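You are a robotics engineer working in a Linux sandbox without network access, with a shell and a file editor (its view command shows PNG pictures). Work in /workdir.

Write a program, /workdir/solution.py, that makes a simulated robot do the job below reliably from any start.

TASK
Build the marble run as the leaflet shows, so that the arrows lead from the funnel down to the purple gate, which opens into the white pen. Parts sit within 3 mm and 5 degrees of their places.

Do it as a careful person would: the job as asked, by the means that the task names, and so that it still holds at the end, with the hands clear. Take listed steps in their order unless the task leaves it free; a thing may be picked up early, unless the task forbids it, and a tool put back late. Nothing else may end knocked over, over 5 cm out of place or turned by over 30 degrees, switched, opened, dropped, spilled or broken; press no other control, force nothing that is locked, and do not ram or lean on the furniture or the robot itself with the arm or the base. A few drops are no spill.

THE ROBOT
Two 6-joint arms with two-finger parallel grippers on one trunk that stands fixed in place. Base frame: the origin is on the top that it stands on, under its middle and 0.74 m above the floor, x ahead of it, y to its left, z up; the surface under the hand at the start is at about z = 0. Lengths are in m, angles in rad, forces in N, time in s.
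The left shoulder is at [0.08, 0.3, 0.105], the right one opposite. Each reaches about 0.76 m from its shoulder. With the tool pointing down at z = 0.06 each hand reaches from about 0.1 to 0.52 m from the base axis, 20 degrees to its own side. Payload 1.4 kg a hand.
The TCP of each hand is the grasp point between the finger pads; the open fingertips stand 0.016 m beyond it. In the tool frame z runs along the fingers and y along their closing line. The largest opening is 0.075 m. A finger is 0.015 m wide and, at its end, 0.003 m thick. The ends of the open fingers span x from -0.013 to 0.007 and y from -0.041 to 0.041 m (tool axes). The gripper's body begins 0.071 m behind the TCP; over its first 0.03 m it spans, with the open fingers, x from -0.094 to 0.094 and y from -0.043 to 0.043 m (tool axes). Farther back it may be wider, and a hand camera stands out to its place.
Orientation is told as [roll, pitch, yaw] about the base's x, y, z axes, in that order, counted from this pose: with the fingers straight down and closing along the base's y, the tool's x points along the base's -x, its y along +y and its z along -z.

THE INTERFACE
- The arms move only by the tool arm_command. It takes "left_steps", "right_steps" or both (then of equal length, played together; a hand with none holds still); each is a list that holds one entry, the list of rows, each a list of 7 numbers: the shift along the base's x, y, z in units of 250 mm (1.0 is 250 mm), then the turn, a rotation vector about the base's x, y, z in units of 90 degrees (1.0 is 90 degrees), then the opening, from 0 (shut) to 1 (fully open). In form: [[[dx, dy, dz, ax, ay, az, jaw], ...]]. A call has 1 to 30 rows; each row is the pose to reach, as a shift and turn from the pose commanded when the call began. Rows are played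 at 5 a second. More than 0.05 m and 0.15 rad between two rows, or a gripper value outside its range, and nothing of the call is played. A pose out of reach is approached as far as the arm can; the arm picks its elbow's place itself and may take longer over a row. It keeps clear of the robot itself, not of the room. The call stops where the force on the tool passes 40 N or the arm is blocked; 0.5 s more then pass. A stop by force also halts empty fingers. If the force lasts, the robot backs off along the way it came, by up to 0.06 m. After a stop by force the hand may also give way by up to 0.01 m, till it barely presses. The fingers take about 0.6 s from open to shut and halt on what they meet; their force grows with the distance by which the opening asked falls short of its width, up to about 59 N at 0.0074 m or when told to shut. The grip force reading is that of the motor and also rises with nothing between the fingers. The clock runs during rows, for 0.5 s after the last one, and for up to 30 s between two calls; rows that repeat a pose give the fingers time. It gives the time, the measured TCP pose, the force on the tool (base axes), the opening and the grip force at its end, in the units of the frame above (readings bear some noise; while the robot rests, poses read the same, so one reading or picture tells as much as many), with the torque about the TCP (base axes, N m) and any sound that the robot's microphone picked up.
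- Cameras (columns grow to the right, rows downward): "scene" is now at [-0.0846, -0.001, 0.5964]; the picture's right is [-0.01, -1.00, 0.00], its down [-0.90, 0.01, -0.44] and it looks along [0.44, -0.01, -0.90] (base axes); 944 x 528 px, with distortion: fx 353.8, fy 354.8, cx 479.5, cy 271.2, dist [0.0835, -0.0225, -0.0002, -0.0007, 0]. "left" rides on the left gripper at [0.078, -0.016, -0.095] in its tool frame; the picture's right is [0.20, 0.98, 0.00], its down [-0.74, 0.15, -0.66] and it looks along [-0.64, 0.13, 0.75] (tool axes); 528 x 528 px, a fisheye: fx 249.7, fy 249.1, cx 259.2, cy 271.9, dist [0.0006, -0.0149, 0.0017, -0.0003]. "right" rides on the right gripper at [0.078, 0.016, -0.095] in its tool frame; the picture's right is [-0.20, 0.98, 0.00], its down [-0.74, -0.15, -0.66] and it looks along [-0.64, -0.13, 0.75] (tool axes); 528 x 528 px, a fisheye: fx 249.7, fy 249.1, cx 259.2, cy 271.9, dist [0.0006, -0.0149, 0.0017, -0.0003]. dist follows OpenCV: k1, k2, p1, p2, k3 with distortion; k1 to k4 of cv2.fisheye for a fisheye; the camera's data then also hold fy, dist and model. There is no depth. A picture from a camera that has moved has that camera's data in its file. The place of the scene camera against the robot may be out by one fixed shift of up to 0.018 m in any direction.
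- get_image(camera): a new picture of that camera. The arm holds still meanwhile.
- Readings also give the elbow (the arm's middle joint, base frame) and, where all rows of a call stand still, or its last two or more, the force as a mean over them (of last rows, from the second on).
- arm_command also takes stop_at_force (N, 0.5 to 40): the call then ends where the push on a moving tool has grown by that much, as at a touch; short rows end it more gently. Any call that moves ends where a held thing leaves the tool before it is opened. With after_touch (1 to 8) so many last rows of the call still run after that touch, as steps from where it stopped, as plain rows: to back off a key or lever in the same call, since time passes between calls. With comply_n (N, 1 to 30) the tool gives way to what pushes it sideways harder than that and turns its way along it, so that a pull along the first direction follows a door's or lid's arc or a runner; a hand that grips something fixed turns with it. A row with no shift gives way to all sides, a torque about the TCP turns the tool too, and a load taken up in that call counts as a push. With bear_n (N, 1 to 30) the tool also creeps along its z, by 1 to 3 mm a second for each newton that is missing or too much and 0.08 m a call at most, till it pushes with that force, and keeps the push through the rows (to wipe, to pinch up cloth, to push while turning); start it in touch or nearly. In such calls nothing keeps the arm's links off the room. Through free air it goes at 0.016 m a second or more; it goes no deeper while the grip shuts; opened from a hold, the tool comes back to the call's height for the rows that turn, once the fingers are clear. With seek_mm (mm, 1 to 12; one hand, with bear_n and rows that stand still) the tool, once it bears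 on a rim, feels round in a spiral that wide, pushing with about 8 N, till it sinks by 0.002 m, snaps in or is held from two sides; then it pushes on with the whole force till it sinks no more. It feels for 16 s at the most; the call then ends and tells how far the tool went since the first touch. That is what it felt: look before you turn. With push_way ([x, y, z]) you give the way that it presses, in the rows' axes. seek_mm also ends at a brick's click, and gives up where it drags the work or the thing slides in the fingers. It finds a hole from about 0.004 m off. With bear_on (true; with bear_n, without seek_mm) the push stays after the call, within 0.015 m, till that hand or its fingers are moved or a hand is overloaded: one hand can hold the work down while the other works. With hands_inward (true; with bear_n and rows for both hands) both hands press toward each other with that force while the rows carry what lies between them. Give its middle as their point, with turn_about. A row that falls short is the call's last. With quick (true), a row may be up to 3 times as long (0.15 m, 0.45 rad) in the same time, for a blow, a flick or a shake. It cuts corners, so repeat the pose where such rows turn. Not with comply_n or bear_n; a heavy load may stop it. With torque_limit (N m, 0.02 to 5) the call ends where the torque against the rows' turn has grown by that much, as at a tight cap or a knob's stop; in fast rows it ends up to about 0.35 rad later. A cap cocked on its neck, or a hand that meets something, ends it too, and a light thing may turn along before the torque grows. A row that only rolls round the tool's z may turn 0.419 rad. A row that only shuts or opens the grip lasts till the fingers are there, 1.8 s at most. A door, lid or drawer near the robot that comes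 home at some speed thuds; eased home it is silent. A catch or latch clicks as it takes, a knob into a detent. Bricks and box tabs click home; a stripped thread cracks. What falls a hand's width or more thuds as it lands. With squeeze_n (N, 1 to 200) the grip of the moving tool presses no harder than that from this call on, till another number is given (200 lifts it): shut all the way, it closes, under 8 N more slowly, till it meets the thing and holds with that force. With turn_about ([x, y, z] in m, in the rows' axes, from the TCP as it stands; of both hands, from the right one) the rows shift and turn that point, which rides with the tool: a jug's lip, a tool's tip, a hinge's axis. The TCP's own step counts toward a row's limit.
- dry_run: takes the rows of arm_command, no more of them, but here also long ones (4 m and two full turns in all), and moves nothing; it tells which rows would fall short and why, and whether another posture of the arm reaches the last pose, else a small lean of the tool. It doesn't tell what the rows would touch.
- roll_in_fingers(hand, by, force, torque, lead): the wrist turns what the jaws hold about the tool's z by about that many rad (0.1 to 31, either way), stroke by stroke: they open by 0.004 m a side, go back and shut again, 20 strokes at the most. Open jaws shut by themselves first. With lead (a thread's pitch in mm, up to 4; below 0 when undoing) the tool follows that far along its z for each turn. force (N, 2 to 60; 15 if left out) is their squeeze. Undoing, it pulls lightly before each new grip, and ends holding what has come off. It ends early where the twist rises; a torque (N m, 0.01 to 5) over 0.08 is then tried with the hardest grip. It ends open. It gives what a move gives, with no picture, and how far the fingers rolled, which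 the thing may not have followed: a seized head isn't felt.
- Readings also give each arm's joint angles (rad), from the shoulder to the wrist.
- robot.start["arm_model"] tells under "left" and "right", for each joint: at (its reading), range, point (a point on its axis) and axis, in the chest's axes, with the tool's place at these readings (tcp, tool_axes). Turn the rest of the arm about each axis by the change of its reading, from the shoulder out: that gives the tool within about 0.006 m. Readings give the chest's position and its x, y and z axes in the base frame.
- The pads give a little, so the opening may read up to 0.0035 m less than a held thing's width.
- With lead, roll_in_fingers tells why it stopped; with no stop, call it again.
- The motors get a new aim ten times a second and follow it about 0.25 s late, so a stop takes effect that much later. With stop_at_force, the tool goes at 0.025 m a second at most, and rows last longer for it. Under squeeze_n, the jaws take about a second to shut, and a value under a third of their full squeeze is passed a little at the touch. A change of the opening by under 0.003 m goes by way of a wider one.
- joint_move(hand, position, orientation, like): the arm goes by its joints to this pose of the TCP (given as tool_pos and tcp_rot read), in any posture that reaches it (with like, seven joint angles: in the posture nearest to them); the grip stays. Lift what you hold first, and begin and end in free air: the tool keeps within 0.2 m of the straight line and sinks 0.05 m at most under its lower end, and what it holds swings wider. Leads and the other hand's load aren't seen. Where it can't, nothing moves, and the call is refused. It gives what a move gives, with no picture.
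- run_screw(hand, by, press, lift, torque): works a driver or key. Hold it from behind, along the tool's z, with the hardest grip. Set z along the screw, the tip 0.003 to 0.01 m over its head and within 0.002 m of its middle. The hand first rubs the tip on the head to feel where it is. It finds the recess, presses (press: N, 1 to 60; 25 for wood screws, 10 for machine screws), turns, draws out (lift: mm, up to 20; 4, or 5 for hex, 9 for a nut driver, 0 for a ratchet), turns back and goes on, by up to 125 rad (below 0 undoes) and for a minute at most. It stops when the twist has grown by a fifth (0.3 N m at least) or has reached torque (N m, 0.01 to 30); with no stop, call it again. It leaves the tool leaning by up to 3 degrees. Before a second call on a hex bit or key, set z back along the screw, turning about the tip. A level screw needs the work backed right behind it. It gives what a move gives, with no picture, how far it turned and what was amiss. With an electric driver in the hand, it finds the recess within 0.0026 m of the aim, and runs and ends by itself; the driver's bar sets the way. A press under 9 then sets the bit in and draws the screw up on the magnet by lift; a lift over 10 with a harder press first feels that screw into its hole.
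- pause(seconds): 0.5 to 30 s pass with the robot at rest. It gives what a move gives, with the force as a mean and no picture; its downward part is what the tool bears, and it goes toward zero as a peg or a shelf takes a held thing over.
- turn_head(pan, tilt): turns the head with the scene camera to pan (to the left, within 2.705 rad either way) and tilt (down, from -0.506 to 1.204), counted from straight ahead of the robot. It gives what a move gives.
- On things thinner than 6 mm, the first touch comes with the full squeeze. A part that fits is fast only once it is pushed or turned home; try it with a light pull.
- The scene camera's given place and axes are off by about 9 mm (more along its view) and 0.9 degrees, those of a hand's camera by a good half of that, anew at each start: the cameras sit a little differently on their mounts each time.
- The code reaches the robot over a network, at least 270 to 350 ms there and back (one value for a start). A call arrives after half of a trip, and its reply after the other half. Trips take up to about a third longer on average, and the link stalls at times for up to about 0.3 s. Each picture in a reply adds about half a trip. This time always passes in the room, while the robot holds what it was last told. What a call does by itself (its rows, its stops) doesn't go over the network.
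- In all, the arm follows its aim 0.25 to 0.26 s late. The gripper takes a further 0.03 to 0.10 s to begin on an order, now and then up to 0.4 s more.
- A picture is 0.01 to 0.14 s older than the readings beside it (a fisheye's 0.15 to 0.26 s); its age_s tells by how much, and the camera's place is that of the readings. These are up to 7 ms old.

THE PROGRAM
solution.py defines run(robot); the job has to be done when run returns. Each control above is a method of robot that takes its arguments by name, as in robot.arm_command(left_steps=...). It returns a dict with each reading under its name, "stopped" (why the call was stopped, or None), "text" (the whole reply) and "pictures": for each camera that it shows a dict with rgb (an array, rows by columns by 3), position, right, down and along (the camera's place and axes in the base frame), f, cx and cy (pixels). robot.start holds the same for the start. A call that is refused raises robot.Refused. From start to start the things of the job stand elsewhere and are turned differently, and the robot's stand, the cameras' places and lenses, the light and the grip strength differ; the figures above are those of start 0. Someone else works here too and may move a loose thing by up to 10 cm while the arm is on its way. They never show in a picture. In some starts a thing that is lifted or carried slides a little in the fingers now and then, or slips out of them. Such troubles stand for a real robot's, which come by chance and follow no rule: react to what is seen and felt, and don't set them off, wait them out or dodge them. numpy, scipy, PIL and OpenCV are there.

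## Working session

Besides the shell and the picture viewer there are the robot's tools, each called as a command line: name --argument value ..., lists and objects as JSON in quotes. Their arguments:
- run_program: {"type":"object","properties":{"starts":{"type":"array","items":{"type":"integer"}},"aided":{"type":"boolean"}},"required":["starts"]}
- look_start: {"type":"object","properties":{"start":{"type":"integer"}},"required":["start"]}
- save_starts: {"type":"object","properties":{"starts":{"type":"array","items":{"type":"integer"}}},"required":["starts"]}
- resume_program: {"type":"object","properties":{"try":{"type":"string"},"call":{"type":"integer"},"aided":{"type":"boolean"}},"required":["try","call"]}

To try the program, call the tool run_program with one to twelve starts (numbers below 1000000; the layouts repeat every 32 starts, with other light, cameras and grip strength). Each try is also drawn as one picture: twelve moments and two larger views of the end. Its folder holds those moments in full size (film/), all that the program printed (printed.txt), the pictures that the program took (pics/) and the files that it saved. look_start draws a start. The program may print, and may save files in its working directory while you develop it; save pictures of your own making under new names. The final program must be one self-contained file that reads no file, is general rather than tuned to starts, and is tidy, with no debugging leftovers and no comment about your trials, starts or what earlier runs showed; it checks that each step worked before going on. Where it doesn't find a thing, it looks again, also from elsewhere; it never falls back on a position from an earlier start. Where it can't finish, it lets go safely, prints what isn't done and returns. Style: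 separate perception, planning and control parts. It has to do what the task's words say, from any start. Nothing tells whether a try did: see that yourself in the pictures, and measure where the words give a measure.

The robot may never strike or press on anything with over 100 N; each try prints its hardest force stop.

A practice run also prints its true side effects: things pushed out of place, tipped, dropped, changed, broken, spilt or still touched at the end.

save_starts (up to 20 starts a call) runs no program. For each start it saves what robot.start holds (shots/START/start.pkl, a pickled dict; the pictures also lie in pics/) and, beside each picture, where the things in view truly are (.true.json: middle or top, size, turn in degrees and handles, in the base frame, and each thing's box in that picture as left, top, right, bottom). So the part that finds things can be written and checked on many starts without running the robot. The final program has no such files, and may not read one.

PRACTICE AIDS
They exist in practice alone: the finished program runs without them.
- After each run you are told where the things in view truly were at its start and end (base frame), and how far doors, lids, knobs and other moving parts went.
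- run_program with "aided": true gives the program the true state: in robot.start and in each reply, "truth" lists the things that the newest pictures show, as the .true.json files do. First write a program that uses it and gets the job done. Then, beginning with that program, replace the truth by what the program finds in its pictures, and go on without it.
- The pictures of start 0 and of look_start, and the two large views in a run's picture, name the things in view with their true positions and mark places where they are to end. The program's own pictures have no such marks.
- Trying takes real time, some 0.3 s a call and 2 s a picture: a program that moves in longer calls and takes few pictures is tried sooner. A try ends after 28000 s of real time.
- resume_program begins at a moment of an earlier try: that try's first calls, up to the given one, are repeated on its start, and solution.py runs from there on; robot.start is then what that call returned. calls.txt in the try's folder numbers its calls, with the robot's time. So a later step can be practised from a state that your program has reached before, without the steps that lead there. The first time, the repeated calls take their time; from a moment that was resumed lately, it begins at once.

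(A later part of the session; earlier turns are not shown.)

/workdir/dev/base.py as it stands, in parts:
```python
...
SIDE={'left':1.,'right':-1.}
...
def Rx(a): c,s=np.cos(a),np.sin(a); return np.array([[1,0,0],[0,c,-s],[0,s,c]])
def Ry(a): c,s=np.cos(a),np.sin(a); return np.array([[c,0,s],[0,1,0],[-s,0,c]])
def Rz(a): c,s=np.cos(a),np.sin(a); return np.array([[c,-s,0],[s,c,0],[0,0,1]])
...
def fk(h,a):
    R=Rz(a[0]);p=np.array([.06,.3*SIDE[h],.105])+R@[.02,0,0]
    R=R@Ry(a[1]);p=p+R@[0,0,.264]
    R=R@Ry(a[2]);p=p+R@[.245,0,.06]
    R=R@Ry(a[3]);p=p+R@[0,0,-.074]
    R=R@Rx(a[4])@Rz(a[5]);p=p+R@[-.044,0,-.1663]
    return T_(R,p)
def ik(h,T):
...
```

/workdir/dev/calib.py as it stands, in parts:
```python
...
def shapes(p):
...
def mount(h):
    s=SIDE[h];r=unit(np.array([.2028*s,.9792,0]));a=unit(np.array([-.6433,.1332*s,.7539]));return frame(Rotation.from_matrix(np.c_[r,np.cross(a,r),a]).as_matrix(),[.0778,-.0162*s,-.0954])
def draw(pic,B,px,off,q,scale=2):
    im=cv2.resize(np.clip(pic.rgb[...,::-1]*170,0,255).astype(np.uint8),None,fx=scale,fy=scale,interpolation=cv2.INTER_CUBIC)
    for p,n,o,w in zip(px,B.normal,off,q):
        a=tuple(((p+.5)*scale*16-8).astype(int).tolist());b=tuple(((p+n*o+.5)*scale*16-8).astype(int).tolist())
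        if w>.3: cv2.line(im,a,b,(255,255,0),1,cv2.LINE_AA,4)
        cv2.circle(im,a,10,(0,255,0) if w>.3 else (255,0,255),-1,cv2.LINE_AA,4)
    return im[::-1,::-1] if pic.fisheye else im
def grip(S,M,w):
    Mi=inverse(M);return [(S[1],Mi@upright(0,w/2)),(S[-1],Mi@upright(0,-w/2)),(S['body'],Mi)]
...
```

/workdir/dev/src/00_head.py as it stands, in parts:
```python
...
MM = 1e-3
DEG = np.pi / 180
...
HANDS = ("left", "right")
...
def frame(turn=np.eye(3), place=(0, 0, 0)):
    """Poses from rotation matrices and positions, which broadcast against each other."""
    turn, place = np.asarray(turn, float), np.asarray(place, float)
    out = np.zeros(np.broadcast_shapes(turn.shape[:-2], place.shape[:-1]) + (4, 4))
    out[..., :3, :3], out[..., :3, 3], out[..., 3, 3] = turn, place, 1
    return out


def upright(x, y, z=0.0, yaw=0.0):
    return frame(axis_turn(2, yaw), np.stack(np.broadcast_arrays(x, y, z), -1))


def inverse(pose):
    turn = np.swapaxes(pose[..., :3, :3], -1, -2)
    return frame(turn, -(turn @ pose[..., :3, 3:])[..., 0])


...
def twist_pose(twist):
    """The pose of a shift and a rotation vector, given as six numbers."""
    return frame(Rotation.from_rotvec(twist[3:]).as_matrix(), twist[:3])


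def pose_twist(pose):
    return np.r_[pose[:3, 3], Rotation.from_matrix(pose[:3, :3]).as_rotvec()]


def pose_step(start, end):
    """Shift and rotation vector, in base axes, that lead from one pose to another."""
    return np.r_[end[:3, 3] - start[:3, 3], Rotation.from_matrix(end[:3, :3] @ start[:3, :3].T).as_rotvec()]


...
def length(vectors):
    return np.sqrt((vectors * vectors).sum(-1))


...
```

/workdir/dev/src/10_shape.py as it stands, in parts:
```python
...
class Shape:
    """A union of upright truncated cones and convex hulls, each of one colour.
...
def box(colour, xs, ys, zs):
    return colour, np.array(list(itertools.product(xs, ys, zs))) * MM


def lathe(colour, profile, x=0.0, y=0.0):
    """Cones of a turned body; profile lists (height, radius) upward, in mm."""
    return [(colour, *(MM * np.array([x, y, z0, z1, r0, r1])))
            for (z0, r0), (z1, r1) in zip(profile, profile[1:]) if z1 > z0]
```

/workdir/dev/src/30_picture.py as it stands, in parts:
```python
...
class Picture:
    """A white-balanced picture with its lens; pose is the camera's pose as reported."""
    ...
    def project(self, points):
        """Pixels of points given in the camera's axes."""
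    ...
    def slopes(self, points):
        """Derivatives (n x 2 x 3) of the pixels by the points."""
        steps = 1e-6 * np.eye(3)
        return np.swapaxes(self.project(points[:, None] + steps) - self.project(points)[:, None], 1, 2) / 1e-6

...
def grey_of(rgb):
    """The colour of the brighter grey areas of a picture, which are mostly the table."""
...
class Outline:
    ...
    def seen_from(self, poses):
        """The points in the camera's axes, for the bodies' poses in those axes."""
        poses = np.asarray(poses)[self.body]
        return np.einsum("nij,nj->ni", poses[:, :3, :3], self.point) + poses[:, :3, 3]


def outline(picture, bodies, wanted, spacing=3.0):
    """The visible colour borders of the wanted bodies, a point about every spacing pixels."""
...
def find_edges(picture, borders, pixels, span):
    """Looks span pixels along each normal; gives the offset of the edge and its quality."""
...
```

```bash
cd /workdir; cat dev/calib.py; cat dev/P.json; cat dev/an4.py
```

```text
import sys,json,pickle,time;sys.path.insert(0,'/workdir/dev')
exec(''.join(open('/workdir/dev/src/'+f).read() for f in('00_head.py','10_shape.py','30_picture.py')))
np.set_printoptions(precision=2,suppress=True,linewidth=170)
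P0=dict(R=22,H=40,rs=16.5,hs=47,rt=14.7,ht=49,rb=11.5,L=67.5,cw=13,c0=8,c1=33,
  roof_h=18,roof_r=2.,roof_t=41.5,fn_h0=22,fn_h1=33,fn_R=29.5,fn_H=42,fn_ri=26,
  bx=115,by=97.5,bh=22,bc=20,ax=-67.5,ay=60,Bx=67.5,By=60,cx=0,cy=-57,pr=16.5,ph=32,
  px0=25,px1=105,py0=-87,py1=-28,pt=3.5,pz=31,gx=29,gy=8,gz=12,gz1=15,gzi=17,
  fx=7,fz=16,ft=2.,fk_x=10,fk_y=21,fk_z=-52,fb_x=-5,fb_z=15,fc_x=-42,fc_z=-52)
def shapes(p):
    g=type('g',(),p)
    def tube(c,x=0): return lathe(c,[(0,g.R),(g.H,g.R),(g.H,g.rs),(g.hs,g.rs),(g.ht,g.rt)],x)+lathe('hole',[(g.ht-.1,g.rb),(g.ht+.02,g.rb)],x)
    S={'tower tube':Shape(tube('tan'))}
    for c in('red','green','blue','yellow'): S[c+' chute']=Shape(tube(c,-g.L)+tube(c,g.L),[box(c,(-52,52),(-g.cw,g.cw),(g.c0,g.c1))])
    S['purple gate']=Shape(tube('purple'),[('purple',MM*np.array([(x,y,z) for y in(-g.gy,g.gy) for x,z in((g.gx,g.gz),(g.gx,g.gz1),(18,g.gzi),(18,g.gzi-3))]))])
    S['tower roof']=Shape(lathe('orange',[(0,22),(g.roof_h,22),(g.roof_t,g.roof_r)]))
    S['marble funnel']=Shape(lathe('cream',[(0,22),(g.fn_h0,22),(g.fn_h1,g.fn_R),(g.fn_H,g.fn_R)])+lathe('hole',[(g.fn_H-.1,g.fn_ri),(g.fn_H+.02,g.fn_ri)]))
    cones=[]
    for x,y in((g.ax,g.ay),(g.Bx,g.By),(g.cx,g.cy)): cones+=lathe('tan',[(g.bh,g.pr),(g.ph-2,g.pr),(g.ph,g.pr-1.8)],x,y)
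    for sx in(-1,1):
        for sy in(-1,1): cones+=lathe('brown',[(0,g.bc),(g.bh,g.bc)],sx*(g.bx-g.bc),sy*(g.by-g.bc))
    z=(g.bh,g.pz)
    S['marble run board']=Shape(cones,[box('brown',(-g.bx,g.bx),(g.bc-g.by,g.by-g.bc),(0,g.bh)),box('brown',(g.bc-g.bx,g.bx-g.bc),(-g.by,g.by),(0,g.bh)),
       box('white',(g.px0,g.px1),(g.py0,g.py0+g.pt),z),box('white',(g.px0,g.px1),(g.py1-g.pt,g.py1),z),box('white',(g.px0,g.px0+g.pt),(g.py0,g.py1),z),box('white',(g.px1-g.pt,g.px1),(g.py0,g.py1),z)])
    for s in(1,-1):
        S[s]=Shape([],[('black',MM*np.array([(x,s*y,z) for x,y,z in[(g.fx,0,g.fz),(g.fx,g.ft,g.fz),(g.fb_x,0,g.fb_z),(g.fb_x,g.ft,g.fb_z),(g.fk_x,0,g.fk_z),(g.fk_x,g.fk_y,g.fk_z),(g.fc_x,0,g.fc_z),(g.fc_x,g.fk_y-4,g.fc_z)]]))])
    S['body']=Shape(lathe('black',[(-200,30),(-90,30)],-44),[box('black',(-80,10),(-62,62),(-92,-52))])
    return S
def truth_pose(t):
    T=upright(t['centre'][0],t['centre'][1],t['foot_top_z'][0],t['yaw']*DEG)
    return T@upright(-.0035,0) if t['name']=='purple gate' else T
def mount(h):
    s=SIDE[h];r=unit(np.array([.2028*s,.9792,0]));a=unit(np.array([-.6433,.1332*s,.7539]));return frame(Rotation.from_matrix(np.c_[r,np.cross(a,r),a]).as_matrix(),[.0778,-.0162*s,-.0954])
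def draw(pic,B,px,off,q,scale=2):
    im=cv2.resize(np.clip(pic.rgb[...,::-1]*170,0,255).astype(np.uint8),None,fx=scale,fy=scale,interpolation=cv2.INTER_CUBIC)
    for p,n,o,w in zip(px,B.normal,off,q):
        a=tuple(((p+.5)*scale*16-8).astype(int).tolist());b=tuple(((p+n*o+.5)*scale*16-8).astype(int).tolist())
        if w>.3: cv2.line(im,a,b,(255,255,0),1,cv2.LINE_AA,4)
        cv2.circle(im,a,10,(0,255,0) if w>.3 else (255,0,255),-1,cv2.LINE_AA,4)
    return im[::-1,::-1] if pic.fisheye else im
def grip(S,M,w):
    Mi=inverse(M);return [(S[1],Mi@upright(0,w/2)),(S[-1],Mi@upright(0,-w/2)),(S['body'],Mi)]
def fit_cam(pic,S,things,T,G,spans=(25,18,12,8,5,3,3)):
    T0=T.copy()
    for it,span in enumerate(spans):
        bodies=[(S[n],inverse(T)@X) for n,X in things]+G
        B=outline(pic,bodies,range(len(things)));X=B.seen_from([b[1] for b in bodies]);px=pic.project(X)
        off,q=find_edges(pic,B,px,span)
        n3=np.einsum('ni,nij->nj',B.normal,pic.slopes(X));J=-np.c_[n3,np.cross(X,n3)]
        d=np.zeros(6);Pi=np.diag([1/.01**2]*3+[1/.07**2]*3);cur=pose_twist(inverse(T0)@T)
        for k in range(8):
            r=off-J@d;w=q/(1+(r/(span/(1+k*.5)))**2)**2/(span/3)**2
            H=J.T@(J*w[:,None])+Pi;d=np.linalg.solve(H,J.T@(w*off)-Pi@cur)
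        T=T@twist_pose(d)
    return T,(B,px,off,q),np.linalg.inv(H)
if __name__=='__main__':
    S=shapes(P0);L=pickle.load(open('/workdir/runs/005_start0/log.pkl','rb'));out=[];data=[]
    things=[(t['name'],truth_pose(t)) for t in L[0]['r']['truth'] if t['name'] in S]
    for e in L:
        if e['kind']!='img' or e['cam']=='scene': continue
        h=e['cam'];pic=Picture(e['pic'],grey_of(e['pic']['rgb']));t=time.time()
        T,dbg,C=fit_cam(pic,S,things,pic.pose,grip(S,mount(h),.075))
        st=pose_step(pic.pose,T);g=dbg[3]>.3
        print(len(data),h,st[:3]*1e3,st[3:]/DEG,len(g),g.mean().round(2),np.median(np.abs(dbg[2][g])).round(2),round(time.time()-t,2))
        out.append(draw(pic,*dbg));data.append(dict(h=h,pic=e['pic'],T=T,read=e['read']))
    pickle.dump((things,data),open('/workdir/v/c5.pkl','wb'))
    cv2.imwrite('/workdir/v/z.jpg',np.vstack([np.hstack([out[i][200:950] for i in r]) for r in((2,6),(10,20))]))
{"R": 21.73072385000647, "H": 36.81740533282808, "rs": 16.260490631058634, "hs": 46.179920135736985, "rt": 14.179630183546356, "ht": 48.37614583590219, "rb": 11.25340980682279, "L": 67.42301562498383, "cw": 13.805119102799965, "c0": 5.456923234761353, "c1": 27.957842441555922, "roof_h": 14.9709196021285, "roof_r": 4.36826960133213, "roof_t": 39.75446317631026, "fn_h0": 18.81248364506437, "fn_h1": 31.54262108487137, "fn_R": 29.416061534640697, "fn_H": 41.61419730827063, "fn_ri": 25.759287173270362, "bx": 114.00855730311305, "by": 96.08292266304852, "bh": 20.15932398461242, "bc": 19.09589492480682, "ax": -77.25466654206322, "ay": 58.433474821458944, "Bx": 57.837996005425815, "By": 58.03445638051732, "cx": -10.090977411461735, "cy": -58.83593342271819, "pr": 15.910719680815928, "ph": 31.600917776572853, "px0": 16.07930074934471, "px1": 101.33966843899479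, "py0": -90.25441249593038, "py1": -27.212031920365327, "pt": 3.9228280963631708, "pz": 29.47334725659697, "gx": 28.845655281981973, "gy": 8.5984694513671, "gz": 12.229445274982913, "gz1": 13.818995578086708, "gzi": 15.185911042957734, "fx": 7, "fz": 16, "ft": 2.0, "fk_x": 10, "fk_y": 21, "fk_z": -52, "fb_x": -5, "fb_z": 15, "fc_x": -42, "fc_z": -52}from base import *
np.set_printoptions(precision=1,suppress=True,linewidth=170)
import cv2
C=np.full((6*150,1500,3),255,np.uint8)
for si,s in enumerate((5,14,30)):
  L=pickle.load(open(f'/workdir/v/l{s}.pkl','rb'));prev={}
  for e in L:
    if e['kind'] in('rows','jm','pause'):
        h=e['h'];c=ik(h,e['cmd'][h]);a=ik(h,reading(e['r'],h))
        if h in prev:
            pc,pa=prev[h];small=np.abs(c-pc).max()<.08
            if s==5 and h=='left' and small and e['r']['time']<45: print(e['kind'][0],len(e.get('Ts',[])),'pull',(c-pa)*1e3,'moved',(a-pa)*1e3,'left',(c-a)*1e3)
            for j in range(6):
                x=np.clip((c-pa)[j],-.045,.045) if small else np.sign((c-pa)[j])*(.047+min(abs((c-pa)[j]),1)*.003)
                cv2.circle(C,(int(250+si*500+x*4800),int(j*150+75-(c-a)[j]*2500)),2,(200,0,0) if h=='left' else (0,0,200),-1)
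        prev[h]=c,a
for j in range(6):
    C[j*150]=0;C[j*150+75]=150;C[j*150+50]=220;C[j*150+100]=220
for si in range(3): C[:,si*500]=0;C[:,si*500+250]=150;C[:,si*500+298]=220;C[:,si*500+202]=220
cv2.imwrite('/workdir/v/z.png',C)
```

```bash
cd /workdir; cat dev/an3.py; echo ----; cat dev/an2.py; echo ---; cat solution.py; python3 - <<'E'
import pickle,numpy as np
for s in (5,14,30):
    D=pickle.load(open(f'v/e{s}.pkl','rb'));print(s,len(D),D[0].keys(),[d['h'][0] for d in D].count('l'),np.shape(D[10]['hist']),np.sqrt(np.diag(D[10]['C']))*1e3)
E
```

```text
from calib import *
import base as b0
P=json.load(open('P.json'));S=shapes(P)
FL=frame(np.diag([-1.,1,-1]))
for s in(5,14,30):
    L=pickle.load(open(f'/workdir/runs/007_start{s}/log.pkl','rb'))
    things=[(t['name'],truth_pose(t)) for t in L[0]['r']['truth'] if t['name'] in S]
    D=[];corr={h:np.eye(4) for h in HANDS};hist={h:[] for h in HANDS}
    for e in L:
        if e['kind'] in('rows','jm'): hist[e['h']].append(b0.ik(e['h'],b0.reading(e['r'],e['h'])))
        if e['kind']!='img' or e['cam']=='scene': continue
        h=e['cam'];pic=Picture(e['pic'],grey_of(e['pic']['rgb']))
        T,dbg,C=fit_cam(pic,S,things,pic.pose@corr[h],grip(S,mount(h),.075))
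        g=dbg[3]>.3;md=np.median(np.abs(dbg[2][g]))
        if md<.3 and g.mean()>.7: corr[h]=inverse(pic.pose)@T;D.append(dict(h=h,T=T,pose=pic.pose,hist=list(hist[h]),C=C))
        else: print('bad',s,h,md,g.mean())
    pickle.dump(D,open(f'/workdir/v/e{s}.pkl','wb'))
    for e in L: e.pop('pic',None)
    pickle.dump(L,open(f'/workdir/v/l{s}.pkl','wb'))
----
from calib import *
import base as b0
from scipy.optimize import least_squares
things,data=pickle.load(open('/workdir/v/c5.pkl','rb'))
FL=frame(np.diag([-1.,1,-1]))
def torque(h,a):
    # gravity lever of a unit mass near the hand, plus the links
    out=np.zeros(6)
    def pts(a):
        R=b0.Rz(a[0])@b0.Ry(a[1]);e=R@[0,0,.264];R=R@b0.Ry(a[2]);w=e+R@[.245,0,.06];R=R@b0.Ry(a[3]);k=w+R@[0,0,-.074];R=R@b0.Rx(a[4])@b0.Rz(a[5]);g=k+R@[0,0,-.07]
        return 1.4*e[2]/2+1.0*(e[2]+w[2])/2+.45*(w[2]+k[2])/2+.9*g[2]
    for i in range(6): d=np.zeros(6);d[i]=1e-5;out[i]=-9.81*(pts(a+d)-pts(a))/1e-5
    return out
for h in HANDS:
    D=[d for i,d in enumerate(data) if d['h']==h and i not in(8,20,21,22,31,29)]
    Ms=[];As=[]
    for d in D:
        pic=Picture(d['pic'],(1,1,1));Tt=b0.reading(d['read'],h)@FL;Ms.append(pose_twist(inverse(mount(h))@inverse(Tt)@pic.pose))
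        As.append(b0.ik(h,pic.pose@inverse(mount(h))@FL))
    print(h,'mount',np.mean(Ms,0)*1e3,np.std(Ms,0)*1e3)
    tq=np.array([torque(h,a) for a in As])
    for model in('off','off+sag'):
        def res(x,raw=False):
            r=[]
            for d,a,t in zip(D,As,tq):
                T=b0.fk(h,a+x[:6]+(x[12:18]*t if 'sag' in model else 0))@FL@twist_pose(x[6:12])@mount(h)
                r.append(pose_step(T@inverse(mount(h)),d['T']@inverse(mount(h)))/[.001,.001,.001,.005,.005,.005])
            return np.array(r) if raw else np.r_[np.ravel(r),x[:6]/.04,x[6:9]/.004,x[9:12]/.008,x[12:]/.02]
        x=least_squares(res,np.zeros(18)).x;r=res(x,True)*[1,1,1,.005/DEG,.005/DEG,.005/DEG]
        print(model,'off deg',x[:6]/DEG,'mount',x[6:9]*1e3,x[9:12]/DEG,'sag mrad/Nm',x[12:]*1e3,'\n rms',np.sqrt((r**2).mean(0)))
    prev=None
    for d,a,t in zip(D,As,tq):
        at=b0.ik(h,d['T']@inverse(mount(h))@inverse(twist_pose(x[6:12]))@FL)
        print(np.round((at-a)/DEG,1),'tq',np.round(t,1),'a',np.round(a,1))
---
import sys,time; sys.path.insert(0,'/workdir/dev')
from base import *
def run(robot):
    b=Bot(robot);t=time.time()
    try: go(b)
    finally: b.save()
    print(t%10000,time.time()%10000)
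def at(h,x,y,z,tilt=0,roll=0,side=0):
    return pose([x,y,z],radial(h,[x,y]),tilt,side)@T_(Rz(roll),[0,0,0])
def go(b):
    rng=np.random.default_rng(1)
    for h in SIDE: b.jm(h,at(h,.2,.52*SIDE[h],.2,.4))
    bd=[t for t in b.last['truth'] if t['name']=='marble run board'][0]['centre']
    b.rec('head',b.r.turn_head(pan=0,tilt=1.0)); b.img('scene')
    b.rec('head',b.r.turn_head(pan=0.5,tilt=1.0)); b.img('scene')
    b.rec('head',b.r.turn_head(pan=-0.5,tilt=0.85)); b.img('scene')
    for h in SIDE:
        n=0
        while n<11:
            x=rng.uniform(.22,.42);y=bd[1]+rng.uniform(-.05,.2)*SIDE[h]
            T=at(h,x,y,rng.uniform(.13,.25),rng.uniform(0,.6),rng.uniform(-1.3,1.3),rng.uniform(-.3,.3));a=ik(h,T)
            if a is None or not((a>LO+.1).all() and (a<HI-.1).all()) or a[2]<-1.0: continue
            n+=1;b.go(h,T);b.img(h)
            if n%4==1:
                for k in range(8):
                    a=ik(h,b.cmd[h])+rng.normal(size=6)*[.012,.012,.012,.012,.015,.02]
                    b.rows(h,[fk(h,a)]*(1+k%2))
                    if k<6:b.img(h)
                b.rec('pause',b.r.pause(seconds=2),h=h)
        b.go(h,at(h,.2,.52*SIDE[h],.2,.4))
5 58 dict_keys(['h', 'T', 'pose', 'hist', 'C']) 29 (14, 6) [0.39123923 0.53092484 0.41459795 2.15210303 1.5288383  1.03304813]
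14 56 dict_keys(['h', 'T', 'pose', 'hist', 'C']) 27 (14, 6) [0.39814506 0.35906447 0.30891992 1.52545105 1.44699161 0.86564319]
30 50 dict_keys(['h', 'T', 'pose', 'hist', 'C']) 29 (14, 6) [0.2688603  0.30573416 0.21239245 1.26958853 0.96219684 0.84182277]
```

```bash
cd /workdir/dev; cat > an5.py <<'E'
from calib import *
import base as b0
from scipy.optimize import least_squares
FL=frame(np.diag([-1.,1,-1]))
def torque(a):
    out=np.zeros(6)
    def pts(a):
        R=b0.Rz(a[0])@b0.Ry(a[1]);e=R@[0,0,.264];R=R@b0.Ry(a[2]);w=e+R@[.245,0,.06];R=R@b0.Ry(a[3]);k=w+R@[0,0,-.074];R=R@b0.Rx(a[4])@b0.Rz(a[5]);g=k+R@[0,0,-.07]
        return 1.4*e[2]/2+1.0*(e[2]+w[2])/2+.45*(w[2]+k[2])/2+.9*g[2]
    for i in range(6): d=np.zeros(6);d[i]=1e-5;out[i]=-9.81*(pts(a+d)-pts(a))/1e-5
    return out
def play(hist,b):
    s=np.zeros(6);prev=hist[0]
    for a in hist[1:]:
        s=np.clip(s-(a-prev),-b,b);prev=a
    return s/b
sets={}
for s in(5,14,30):
    E=pickle.load(open(f'/workdir/v/e{s}.pkl','rb'))
    for h in HANDS:
        D=[d for d in E if d['h']==h]
        for d in D:
            d['a']=b0.ik(h,d['pose']@inverse(mount(h))@FL);d['tq']=torque(d['a']);d['bl']=play(d['hist'],.005)
            d['W']=np.linalg.inv(np.linalg.cholesky(d['C']+np.diag([.0003**2]*3+[.001**2]*3)))
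        sets[s,h]=D
def fit(D,h,terms):
    n=12+6*len(terms)
    def pred(x,d):
        a=d['a']+x[:6];base=np.eye(4)
        for i,t in enumerate(terms):
            k=x[12+6*i:18+6*i]
            if t=='sag': a=a+k*d['tq']/np.array([1,5,5,1,1,1])
            if t=='sgn': a=a+k*np.tanh(d['tq']/.1)
            if t=='bl': a=a+k*d['bl']
            if t=='scale': a=a+k*(d['a']-[0,.4,0,-.6,0,0])
            if t=='base': base=upright(.06,.3*SIDE[h],.1)@twist_pose(k*[.3,.3,.3,1,1,1])@upright(-.06,-.3*SIDE[h],-.1)
        return base@b0.fk(h,a)@FL@twist_pose(x[6:12])@mount(h)
    def res(x):
        return np.r_[np.ravel([d['W']@pose_twist(inverse(pred(x,d))@d['T']) for d in D]),x[:6]/.04,x[6:9]/.004,x[9:12]/.008,x[12:]/.02]
    o=least_squares(res,np.zeros(n),x_scale=.01);x=o.x
    r=np.array([pose_step(pred(x,d)@inverse(mount(h)),d['T']@inverse(mount(h))) for d in D])
    return x,o.cost*2/len(D)/6,np.sqrt((r**2).mean(0))/[MM,MM,MM,DEG,DEG,DEG],r
if __name__=='__main__':
  for terms in([],['sag'],['sgn'],['bl'],['scale'],['base'],['sag','bl'],['sag','bl','scale'],['sag','bl','sgn'],['sag','bl','base'],['sag','bl','scale','base','sgn']):
    print(terms,np.array([fit(D,k[1],terms)[1] for k,D in sets.items()]))
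E
time python3 an5.py
```

```text
[] [18.86  2.94 15.8   6.56 22.91  4.75]
['sag'] [13.34  2.86 10.39  6.27 12.94  3.54]
['sgn'] [18.15  2.88 15.32  6.35 22.2   4.55]
['bl'] [16.98  1.96 12.79  5.65 16.6   2.38]
['scale'] [12.62  2.43  9.81  5.42 12.02  3.14]
['base'] [3.12 2.09 2.93 2.24 3.16 2.3 ]
['sag', 'bl'] [12.    1.89  9.34  5.44 11.89  2.15]
['sag', 'bl', 'scale'] [10.86  1.43  8.53  4.5  10.54  1.55]
['sag', 'bl', 'sgn'] [11.74  1.87  9.09  5.4  11.86  2.09]
['sag', 'bl', 'base'] [1.54 0.71 0.96 0.85 1.56 0.8 ]
['sag', 'bl', 'scale', 'base', 'sgn'] [1.13 0.64 0.84 0.82 1.43 0.76]
real	1m11.286s
user	1m14.850s
sys	0m0.085s
```

```bash
cd /workdir/dev; cat > an6.py <<'E'
from an5 import *
terms=['sag','bl','base']
for k,D in sets.items():
    x,c,rms,r=fit(D,k[1],terms)
    print(k,round(c,2),'rms',rms)
    print('  off',x[:6]/DEG,'mount',x[6:9]/MM,x[9:12]/DEG);print('  sag',x[12:18]*1e3,'bl',x[18:24]*1e3,'base',x[24:27]*.3e3,x[27:30]/DEG)
print(np.array([d['tq'] for d in sets[5,'left']])[::4])
E
time python3 an6.py
```

```text
(5, 'left') 1.54 rms [0.75 0.46 0.47 0.09 0.08 0.1 ]
  off [-0.42  0.88  0.35 -2.86  1.93  0.64] mount [ 1.03 -0.49  0.18] [ 0.01 -0.24 -0.02]
  sag [-0.    4.06  1.34  2.85  9.94 -0.  ] bl [1.97 0.85 0.22 0.26 1.11 0.93] base [-10.45  -1.51  -0.8 ] [-0.53 -1.44 -0.1 ]
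(5, 'right') 0.71 rms [0.28 0.33 0.17 0.04 0.07 0.08]
  off [ 0.33  0.11  0.01  0.2  -1.27 -0.13] mount [-1.37 -1.13 -0.02] [ 0.11 -0.03  0.02]
  sag [-0.    1.32  4.28 -1.28 13.32 -0.  ] bl [ 2.51  0.43 -0.2   0.24  0.54  0.82] base [ 1.6   0.13 -3.98] [-0.2  -0.7   0.08]
(14, 'left') 0.96 rms [0.55 0.37 0.27 0.06 0.09 0.08]
  off [-0.78 -0.64  0.85 -3.37  2.91 -1.39] mount [-0.36  4.55  0.17] [-0.23 -0.07  0.01]
  sag [-0.    7.44  2.85  8.53 12.52 -0.  ] bl [ 1.83 -0.15  0.92  0.62  0.81  0.76] base [-9.7  -4.47 -0.45] [-0.44 -0.89 -0.19]
(14, 'right') 0.85 rms [0.46 0.35 0.24 0.05 0.08 0.08]
  off [ 0.22  0.74  0.76 -0.69 -0.26  3.09] mount [ 5.18 -0.47 -5.08] [-0.3  -0.27 -0.12]
  sag [ 0.    2.84 -1.12  1.81 14.25 -0.  ] bl [2.54 0.5  0.01 0.03 0.9  0.88] base [ 1.88  2.69 -2.01] [-0.12 -1.33  0.05]
(30, 'left') 1.56 rms [0.53 0.47 0.44 0.08 0.11 0.09]
  off [ 0.26  0.25  1.47 -3.82 -1.57  1.43] mount [ 2.59 -6.36 -1.94] [0.34 0.21 0.01]
  sag [-0.    6.61 -8.15  6.49  9.4  -0.  ] bl [ 1.94  0.24 -0.39 -0.44  0.79  0.77] base [-11.93   1.41   1.41] [-0.25 -1.21  0.07]
(30, 'right') 0.8 rms [0.45 0.31 0.21 0.04 0.06 0.08]
  off [-0.13  0.1   0.86 -0.68  1.07  1.28] mount [0.07 0.84 1.46] [ 0.14 -0.13 -0.06]
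  sag [ 0.    2.13 -5.16  6.55 16.18  0.  ] bl [2.25 0.57 0.95 0.06 0.45 1.54] base [-0.08 -1.73 -3.93] [-0.17 -0.95 -0.03]
[[-0.    3.59  5.35  0.78  0.01 -0.  ]
 [-0.    3.56  5.35  0.78  0.   -0.  ]
 [-0.    3.52  5.    0.66  0.1  -0.  ]
 [-0.    7.46  5.15  0.59 -0.16 -0.  ]
 [-0.    7.55  5.13  0.57 -0.15 -0.  ]
 [-0.    8.77  5.16  0.76 -0.1  -0.  ]
 [-0.    8.99  5.21  0.78 -0.1  -0.  ]
 [-0.    6.01  4.73  0.21  0.14 -0.  ]]
real	0m9.672s
user	0m9.655s
sys	0m0.065s
```

```bash
cd /workdir/dev; cat > an7.py <<'E'
from an5 import *
# per-start offsets + mount ; shared link twists, sag, backlash
def chain(h,a,g):
    T=upright(.06,.3*SIDE[h],.105)@twist_pose(g[0])
    T=T@frame(b0.Rz(a[0]))@frame(place=[.02,0,0])@twist_pose(g[1])
    T=T@frame(b0.Ry(a[1]))@frame(place=[0,0,.264])@twist_pose(g[2])
    T=T@frame(b0.Ry(a[2]))@frame(place=[.245,0,.06])@twist_pose(g[3])
    T=T@frame(b0.Ry(a[3]))@frame(place=[0,0,-.074])@twist_pose(g[4])
    return T@frame(b0.Rx(a[4])@b0.Rz(a[5]),)@frame(place=[-.044,0,-.1663])
def run(h,idx,label,per=[]):
    Ds=[sets[s,h] for s in(5,14,30)]
    def un(x,i):
        g=np.zeros(30);g[idx]=x[48:48+len(idx)];o=48+len(idx)+i*len(per);g[per]+=x[o:o+len(per)];return g.reshape(5,6)
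    def pred(x,i,d):
        p=x[12*i:12*i+12];a=d['a']+p[:6]+x[36:42]*d['tq']/np.array([1,5,5,1,1,1])+x[42:48]*d['bl']
        return chain(h,a,un(x,i))@FL@twist_pose(p[6:])@mount(h)
    sg=np.r_[np.tile([.03]*6+[.004]*3+[.008]*3,3),[.02]*12,np.tile([.005]*3+[.015]*3,5)[idx],np.tile(np.tile([.005]*3+[.015]*3,5)[per],3)]
    def res(x): return np.r_[np.ravel([d['W']@pose_twist(inverse(pred(x,i,d))@d['T']) for i,D in enumerate(Ds) for d in D]),x/sg]
    o=least_squares(res,np.zeros(len(sg)),x_scale=.01,max_nfev=6);x=o.x
    print(h,label,'cost',round(o.cost*2/sum(map(len,Ds))/6,2))
    for i in range(3): print('  off',x[12*i:12*i+6]/DEG,'mount',x[12*i+6:12*i+9]/MM,x[12*i+9:12*i+12]/DEG,x[48+len(idx)+i*len(per):][:len(per)]*1e3)
    print('  sag',x[36:42]*1e3,'bl',x[42:48]*1e3);g=np.zeros(30);g[idx]=x[48:48+len(idx)];print(g.reshape(5,6)/[MM,MM,MM,DEG,DEG,DEG])
h=sys.argv[1]
run(h,[0,1,2,3,4],'base')
run(h,list(range(30)),'all')
run(h,[0,1,2,3,4],'base+per',[0,1,2,3,4])
E
(python3 an7.py left > /tmp/l.txt &  python3 an7.py right > /tmp/r.txt; wait); cat /tmp/l.txt /tmp/r.txt
```

```text
left base cost 2.03
  off [-0.56  0.47  0.18 -2.92  2.02  0.61] mount [ 0.97 -0.31  1.18] [ 0.   -0.23 -0.04] []
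  off [-0.97  0.04  0.38 -3.32  2.61 -1.25] mount [-0.87  4.43  1.11] [-0.32  0.06  0.04] []
  off [ 0.43  0.25  0.95 -3.76 -1.45  1.24] mount [ 2.92 -6.25 -4.2 ] [ 0.39  0.12 -0.03] []
  sag [ 0.    5.44  4.61  5.45 10.48 -0.  ] bl [1.9  0.23 0.54 0.23 0.92 0.84]
[[-11.03  -1.44  -0.17  -0.43  -1.21   0.  ]
 [  0.     0.     0.     0.     0.     0.  ]
 [  0.     0.     0.     0.     0.     0.  ]
 [  0.     0.     0.     0.     0.     0.  ]
 [  0.     0.     0.     0.     0.     0.  ]]
left all cost 1.62
  off [-0.43  0.12 -0.34 -0.38  1.69  0.23] mount [ 1.11 -0.69  0.94] [ 0.01 -0.22 -0.01] []
  off [-0.81 -0.25 -0.17 -0.78  2.27 -1.66] mount [-0.7   3.88  0.68] [-0.35  0.05  0.08] []
  off [ 0.57 -0.06  0.39 -1.18 -1.78  0.85] mount [ 3.14 -6.73 -4.4 ] [0.37 0.11 0.01] []
  sag [-0.    5.91 -5.67  2.32 15.58  0.  ] bl [ 1.87  0.53 -0.08  0.5   0.96  1.01]
[[-13.01  -1.18  -1.47  -0.24  -1.23  -0.17]
 [  2.6    0.24  -1.2   -0.32  -0.05  -0.17]
 [ -0.13   0.25  -0.77  -0.13  -0.03   0.2 ]
 [  0.13   0.25  -4.35  -0.05  -0.58   0.13]
 [  2.78   0.26   0.3    0.55  -0.48   0.15]]
left base+per cost 1.46
  off [-0.62  0.56  0.62 -3.01  2.02  0.67] mount [ 1.02 -0.4   0.75] [-0.   -0.24 -0.04] [-1.82 -0.6   0.14 -4.75 -8.67]
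  off [-0.82 -0.26  0.5  -3.09  2.74 -1.42] mount [-0.46  4.41 -0.84] [-0.22 -0.05  0.06] [-2.12 -2.97 -2.02 -1.18 -1.57]
  off [ 0.36  0.34  0.89 -3.81 -1.55  1.35] mount [ 2.6  -6.33 -1.81] [ 0.35  0.21 -0.03] [-4.25  2.43  1.73  0.56 -5.35]
  sag [-0.    5.74  1.35  5.42 10.79 -0.  ] bl [1.95 0.34 0.36 0.22 0.91 0.81]
[[-8.19 -1.14 -0.16 -0.31 -0.89  0.  ]
 [ 0.    0.    0.    0.    0.    0.  ]
 [ 0.    0.    0.    0.    0.    0.  ]
 [ 0.    0.    0.    0.    0.    0.  ]
 [ 0.    0.    0.    0.    0.    0.  ]]
right base cost 1.42
  off [ 0.28  0.34  0.56 -0.02 -1.08 -0.03] mount [-1.37 -1.36  0.38] [ 0.12 -0.07  0.02] []
  off [ 0.6   0.96 -0.01 -0.36 -0.46  2.74] mount [ 5.67 -0.47 -4.41] [-0.29 -0.2  -0.19] []
  off [-0.33 -0.32  1.68 -1.04  1.12  1.4 ] mount [-0.21  1.02  0.33] [ 0.1  -0.15 -0.11] []
  sag [ 0.    1.99 -1.76  2.13 16.42 -0.  ] bl [2.47 0.4  0.31 0.21 0.5  1.04]
[[ 1.31  0.47 -2.93 -0.15 -1.04  0.  ]
 [ 0.    0.    0.    0.    0.    0.  ]
 [ 0.    0.    0.    0.    0.    0.  ]
 [ 0.    0.    0.    0.    0.    0.  ]
 [ 0.    0.    0.    0.    0.    0.  ]]
right all cost 1.29
  off [ 0.46  0.24  0.14  0.29 -1.07  0.04] mount [-1.29 -0.97  2.2 ] [ 0.12 -0.    0.01] []
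  off [ 0.75  0.88 -0.46 -0.03 -0.42  2.85] mount [ 5.77 -0.1  -2.58] [-0.3  -0.15 -0.2 ] []
  off [-0.19 -0.39  1.16 -0.65  1.15  1.51] mount [0.04 1.36 2.4 ] [ 0.09 -0.08 -0.12] []
  sag [ 0.    1.98 -1.88  2.19 17.16 -0.  ] bl [2.32 0.47 0.38 0.2  0.54 1.06]
[[ 0.57  0.71 -0.64 -0.11 -1.03  0.26]
 [-0.72 -1.04 -0.65 -0.32  0.18  0.27]
 [-0.19 -1.04 -0.66  0.1   0.21 -0.34]
 [ 1.78 -1.04 -2.01  0.37 -0.1  -0.51]
 [-0.32 -1.03  2.5  -0.08 -0.11  0.13]]
right base+per cost 0.83
  off [ 0.42  0.01  0.63  0.   -1.26 -0.13] mount [-1.44 -1.16 -0.01] [ 0.12 -0.04  0.02] [ 1.04  0.19 -0.87 -0.52  0.23]
  off [ 0.27  0.79  0.7  -0.59 -0.26  3.  ] mount [ 5.23 -0.57 -5.12] [-0.3  -0.26 -0.21] [ 0.91  2.53  0.01  0.09 -9.79]
  off [-0.14  0.16  0.53 -0.53  1.11  1.21] mount [0.07 0.89 1.6 ] [ 0.14 -0.12 -0.1 ] [-1.15 -2.52 -1.6  -1.85 -3.59]
  sag [ 0.    2.22 -2.21  1.56 14.79 -0.  ] bl [2.43 0.48 0.06 0.22 0.66 1.04]
[[ 0.8   0.19 -2.45 -0.13 -0.75  0.  ]
 [ 0.    0.    0.    0.    0.    0.  ]
 [ 0.    0.    0.    0.    0.    0.  ]
 [ 0.    0.    0.    0.    0.    0.  ]
 [ 0.    0.    0.    0.    0.    0.  ]]
```

```bash
cd /workdir/dev; cat > fing.py <<'E'
from calib import *
P=json.load(open('P.json'));S=shapes(P)
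out=[]
for s,h in((0,'left'),(3,'right'),(7,'left')):
    st=pickle.load(open(f'/workdir/shots/{s}/start.pkl','rb'));d=st['pictures'][h];pic=Picture(d,grey_of(d['rgb']))
    G=grip(S,mount(h),st[h+'_grip_width']);B=outline(pic,G,[0,1,2],spacing=5);X=B.seen_from([b[1] for b in G]);px=pic.project(X)
    off,q=find_edges(pic,B,px,12);out.append(draw(pic,B,px,off,q,2)[:620])
cv2.imwrite('/workdir/v/z.jpg',np.vstack(out[:2]))
E
python3 fing.py
```

```text
(no output)
```

View /workdir/v/z.jpg

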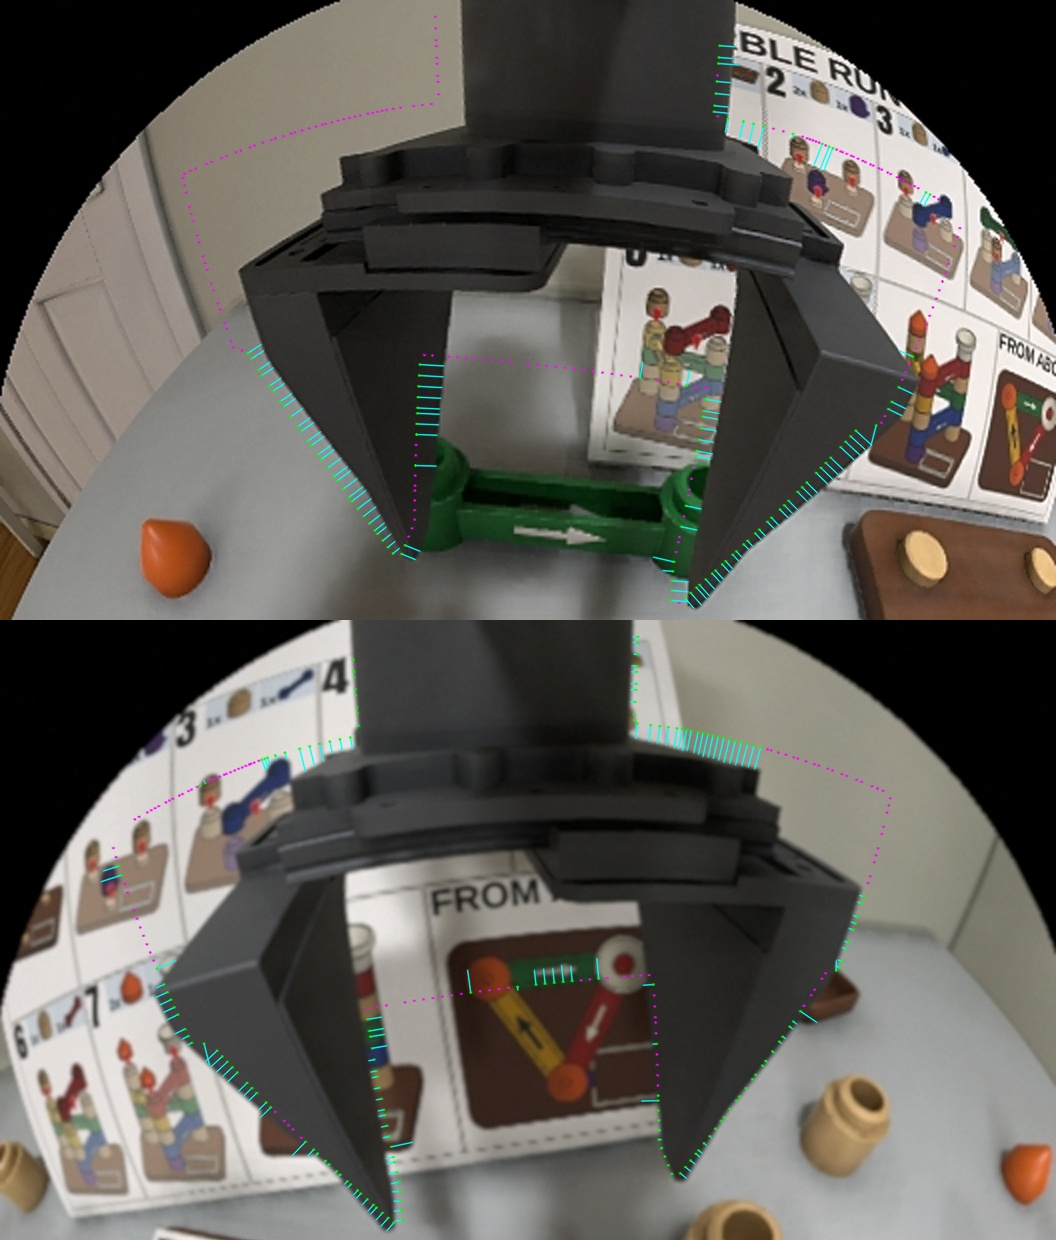

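```bash
cd /workdir/dev; cat > fing2.py <<'E'
from calib import *
F=dict(fx=7.,ft=2.5,fb=-6.,m1=-14.,m2=-27.,fc=-43.,kx=10.,ky=21.,kz=-52.,tz=16.)
def finger(p,s):
    g=type('g',(),p)
    pts=[(g.fx,0,g.tz),(g.fx,g.ft,g.tz),(g.fb,0,g.tz),(g.fb,g.ft,g.tz),(g.m1,0,4),(g.m2,0,-20),(g.fc,0,-56),(g.fc,14,-56),(g.kx,0,g.kz),(g.kx,g.ky,g.kz),(g.kx,0,-56),(g.kx,g.ky,-56)]
    return np.array([(x,s*y,z) for x,y,z in pts])*MM
body=Shape(lathe('black',[(-200,32),(-90,32)],-44),[box('black',(-80,12),(-62,62),(-92,-50))])
def bodies(p,M,w,sh):
    Mi=inverse(M);return [(sh[0],Mi@upright(0,w/2)),(sh[1],Mi@upright(0,-w/2)),(body,Mi)]
D=[]
for s in range(32):
    st=pickle.load(open(f'/workdir/shots/{s}/start.pkl','rb'))
    for h in HANDS: d=st['pictures'][h];D.append(dict(h=h,s=s,pic=Picture(d,grey_of(d['rgb'])),w=st[h+'_grip_width'],m=np.zeros(6)))
keys=list(F);F0=dict(F);sm=np.array([.004]*3+[.004]*3)
for it,span in enumerate((25,18,12,8,5,4,3,3)):
    sh=[Shape([],[('black',finger(F,s))]) for s in(1,-1)]
    Hs=np.eye(len(keys))/3**2;Hs[-1,-1]=1/.3**2;gs=Hs@np.array([F0[k]-F[k] for k in keys]);store=[];res=[]
    for d in D:
        pic=d['pic'];G=bodies(F,mount(d['h'])@twist_pose(d['m']),d['w'],sh);B=outline(pic,G,[0,1],spacing=4);B=B[B.point[:,2]>-.049]
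        X=B.seen_from([b[1] for b in G]);px=pic.project(X);off,q=find_edges(pic,B,px,span)
        n3=np.einsum('ni,nij->nj',B.normal,pic.slopes(X));J=-np.c_[n3,np.cross(X,n3)]
        # shape derivative: each edge point as a blend of the two corners of its crease
        Js=np.zeros((len(B),len(keys)))
        for b,s in enumerate((1,-1)):
            C=finger(F,s);rows=np.flatnonzero(B.body==b);pairs=np.array(list(itertools.combinations(range(len(C)),2)))
            A,E=C[pairs[:,0]],C[pairs[:,1]]-C[pairs[:,0]];t=np.clip(((B.point[rows,None]-A)*E).sum(-1)/(E*E).sum(-1),0,1)
            dist=length(A+t[...,None]*E-B.point[rows,None]);k=dist.argmin(1);t=t[np.arange(len(k)),k][:,None]
            for j,key in enumerate(keys):
                dC=finger({**F,key:F[key]+1},s)-C;dp=(1-t)*dC[pairs[k,0]]+t*dC[pairs[k,1]]
                Js[rows,j]=((dp@G[b][1][:3,:3].T)*n3[rows]).sum(1)
        dm=np.zeros(6)
        for k in range(8):
            r=off-J@dm;w=q/(1+(r/(span/(1+k*.4)))**2)**2/(span/3)**2
            H=J.T@(J*w[:,None])+np.diag(sm**-2.);g=J.T@(w*off)-d['m']/sm**2;dm=np.linalg.solve(H,g)
        Bm=J.T@(Js*w[:,None]);Hi=np.linalg.inv(H)
        Hs+=Js.T@(Js*w[:,None])-Bm.T@Hi@Bm;gs+=Js.T@(w*off)-Bm.T@Hi@g;store.append((Hi,g,Bm));res.append(np.median(np.abs(r[q>.3])));d['dbg']=(B,px,off,q)
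    ds=np.linalg.solve(Hs,gs)*(it>1)
    for k,v in zip(keys,ds): F[k]+=v
    for d,(Hi,g,Bm) in zip(D,store): d['m']+=Hi@(g-Bm@ds)
    print(span,np.median(res).round(2),np.max(res).round(2),{k:round(v,1) for k,v in F.items()})
for h in HANDS:
    M=np.array([pose_twist(mount(h)@twist_pose(d['m'])@inverse(mount(h))) for d in D if d['h']==h]);m=np.array([d['m'] for d in D if d['h']==h])
    sh_=m[:,:3]@mount(h)[:3,:3].T
    print(h,sh_.mean(0)/MM,sh_.std(0)/MM,m[:,3:].mean(0)/DEG,m[:,3:].std(0)/DEG)
    for s in(5,14,30): print(s,M[s,:3]/MM,M[s,3:]/DEG)
cv2.imwrite('/workdir/v/z.jpg',np.vstack([draw(D[i]['pic'],*D[i]['dbg'])[200:620] for i in(0,7)]))
E
time python3 fing2.py
```

```text
25 1.08 2.08 {'fx': np.float64(7.0), 'ft': np.float64(2.5), 'fb': np.float64(-6.0), 'm1': np.float64(-14.0), 'm2': np.float64(-27.0), 'fc': np.float64(-43.0), 'kx': np.float64(10.0), 'ky': np.float64(21.0), 'kz': np.float64(-52.0), 'tz': np.float64(16.0)}
18 0.98 1.45 {'fx': np.float64(7.0), 'ft': np.float64(2.5), 'fb': np.float64(-6.0), 'm1': np.float64(-14.0), 'm2': np.float64(-27.0), 'fc': np.float64(-43.0), 'kx': np.float64(10.0), 'ky': np.float64(21.0), 'kz': np.float64(-52.0), 'tz': np.float64(16.0)}
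12 0.92 1.2 {'fx': np.float64(6.4), 'ft': np.float64(0.8), 'fb': np.float64(-4.3), 'm1': np.float64(-14.6), 'm2': np.float64(-30.5), 'fc': np.float64(-43.3), 'kx': np.float64(8.9), 'ky': np.float64(20.7), 'kz': np.float64(-52.1), 'tz': np.float64(15.5)}
8 0.6 0.81 {'fx': np.float64(6.4), 'ft': np.float64(0.5), 'fb': np.float64(-3.6), 'm1': np.float64(-14.4), 'm2': np.float64(-31.0), 'fc': np.float64(-43.2), 'kx': np.float64(9.0), 'ky': np.float64(20.7), 'kz': np.float64(-52.1), 'tz': np.float64(15.6)}
5 0.52 0.8 {'fx': np.float64(6.3), 'ft': np.float64(0.3), 'fb': np.float64(-3.5), 'm1': np.float64(-14.4), 'm2': np.float64(-31.1), 'fc': np.float64(-43.6), 'kx': np.float64(9.2), 'ky': np.float64(20.6), 'kz': np.float64(-52.1), 'tz': np.float64(15.6)}
4 0.48 0.71 {'fx': np.float64(6.2), 'ft': np.float64(0.1), 'fb': np.float64(-3.5), 'm1': np.float64(-14.4), 'm2': np.float64(-31.2), 'fc': np.float64(-43.9), 'kx': np.float64(9.3), 'ky': np.float64(20.7), 'kz': np.float64(-52.1), 'tz': np.float64(15.6)}
3 0.33 0.65 {'fx': np.float64(6.0), 'ft': np.float64(-0.1), 'fb': np.float64(-3.4), 'm1': np.float64(-14.4), 'm2': np.float64(-31.3), 'fc': np.float64(-43.9), 'kx': np.float64(9.5), 'ky': np.float64(20.7), 'kz': np.float64(-52.1), 'tz': np.float64(15.7)}
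3 0.28 0.6 {'fx': np.float64(5.6), 'ft': np.float64(-0.1), 'fb': np.float64(-3.5), 'm1': np.float64(-14.4), 'm2': np.float64(-31.2), 'fc': np.float64(-44.0), 'kx': np.float64(9.8), 'ky': np.float64(20.6), 'kz': np.float64(-52.1), 'tz': np.float64(15.7)}
left [-0.48  1.16  2.02] [3.66 3.52 4.22] [ 0.02 -0.   -0.11] [0.05 0.07 0.16]
5 [ 2.06 -0.38  1.91] [ 0.15  0.03 -0.12]
14 [0.76 4.78 0.72] [-0.04  0.01 -0.03]
30 [ 3.98 -6.58 -0.25] [ 0.39  0.01 -0.21]
right [0.74 0.08 0.8 ] [3.7  2.62 3.7 ] [0.03 0.03 0.13] [0.03 0.06 0.15]
5 [-0.52 -1.84  2.9 ] [ 0.17  0.03 -0.08]
14 [ 5.98 -0.26 -2.03] [-0.21 -0.01  0.11]
30 [0.56 0.76 4.8 ] [-0.17  0.04  0.12]
real	0m3.728s
user	0m3.518s
sys	0m0.342s
```

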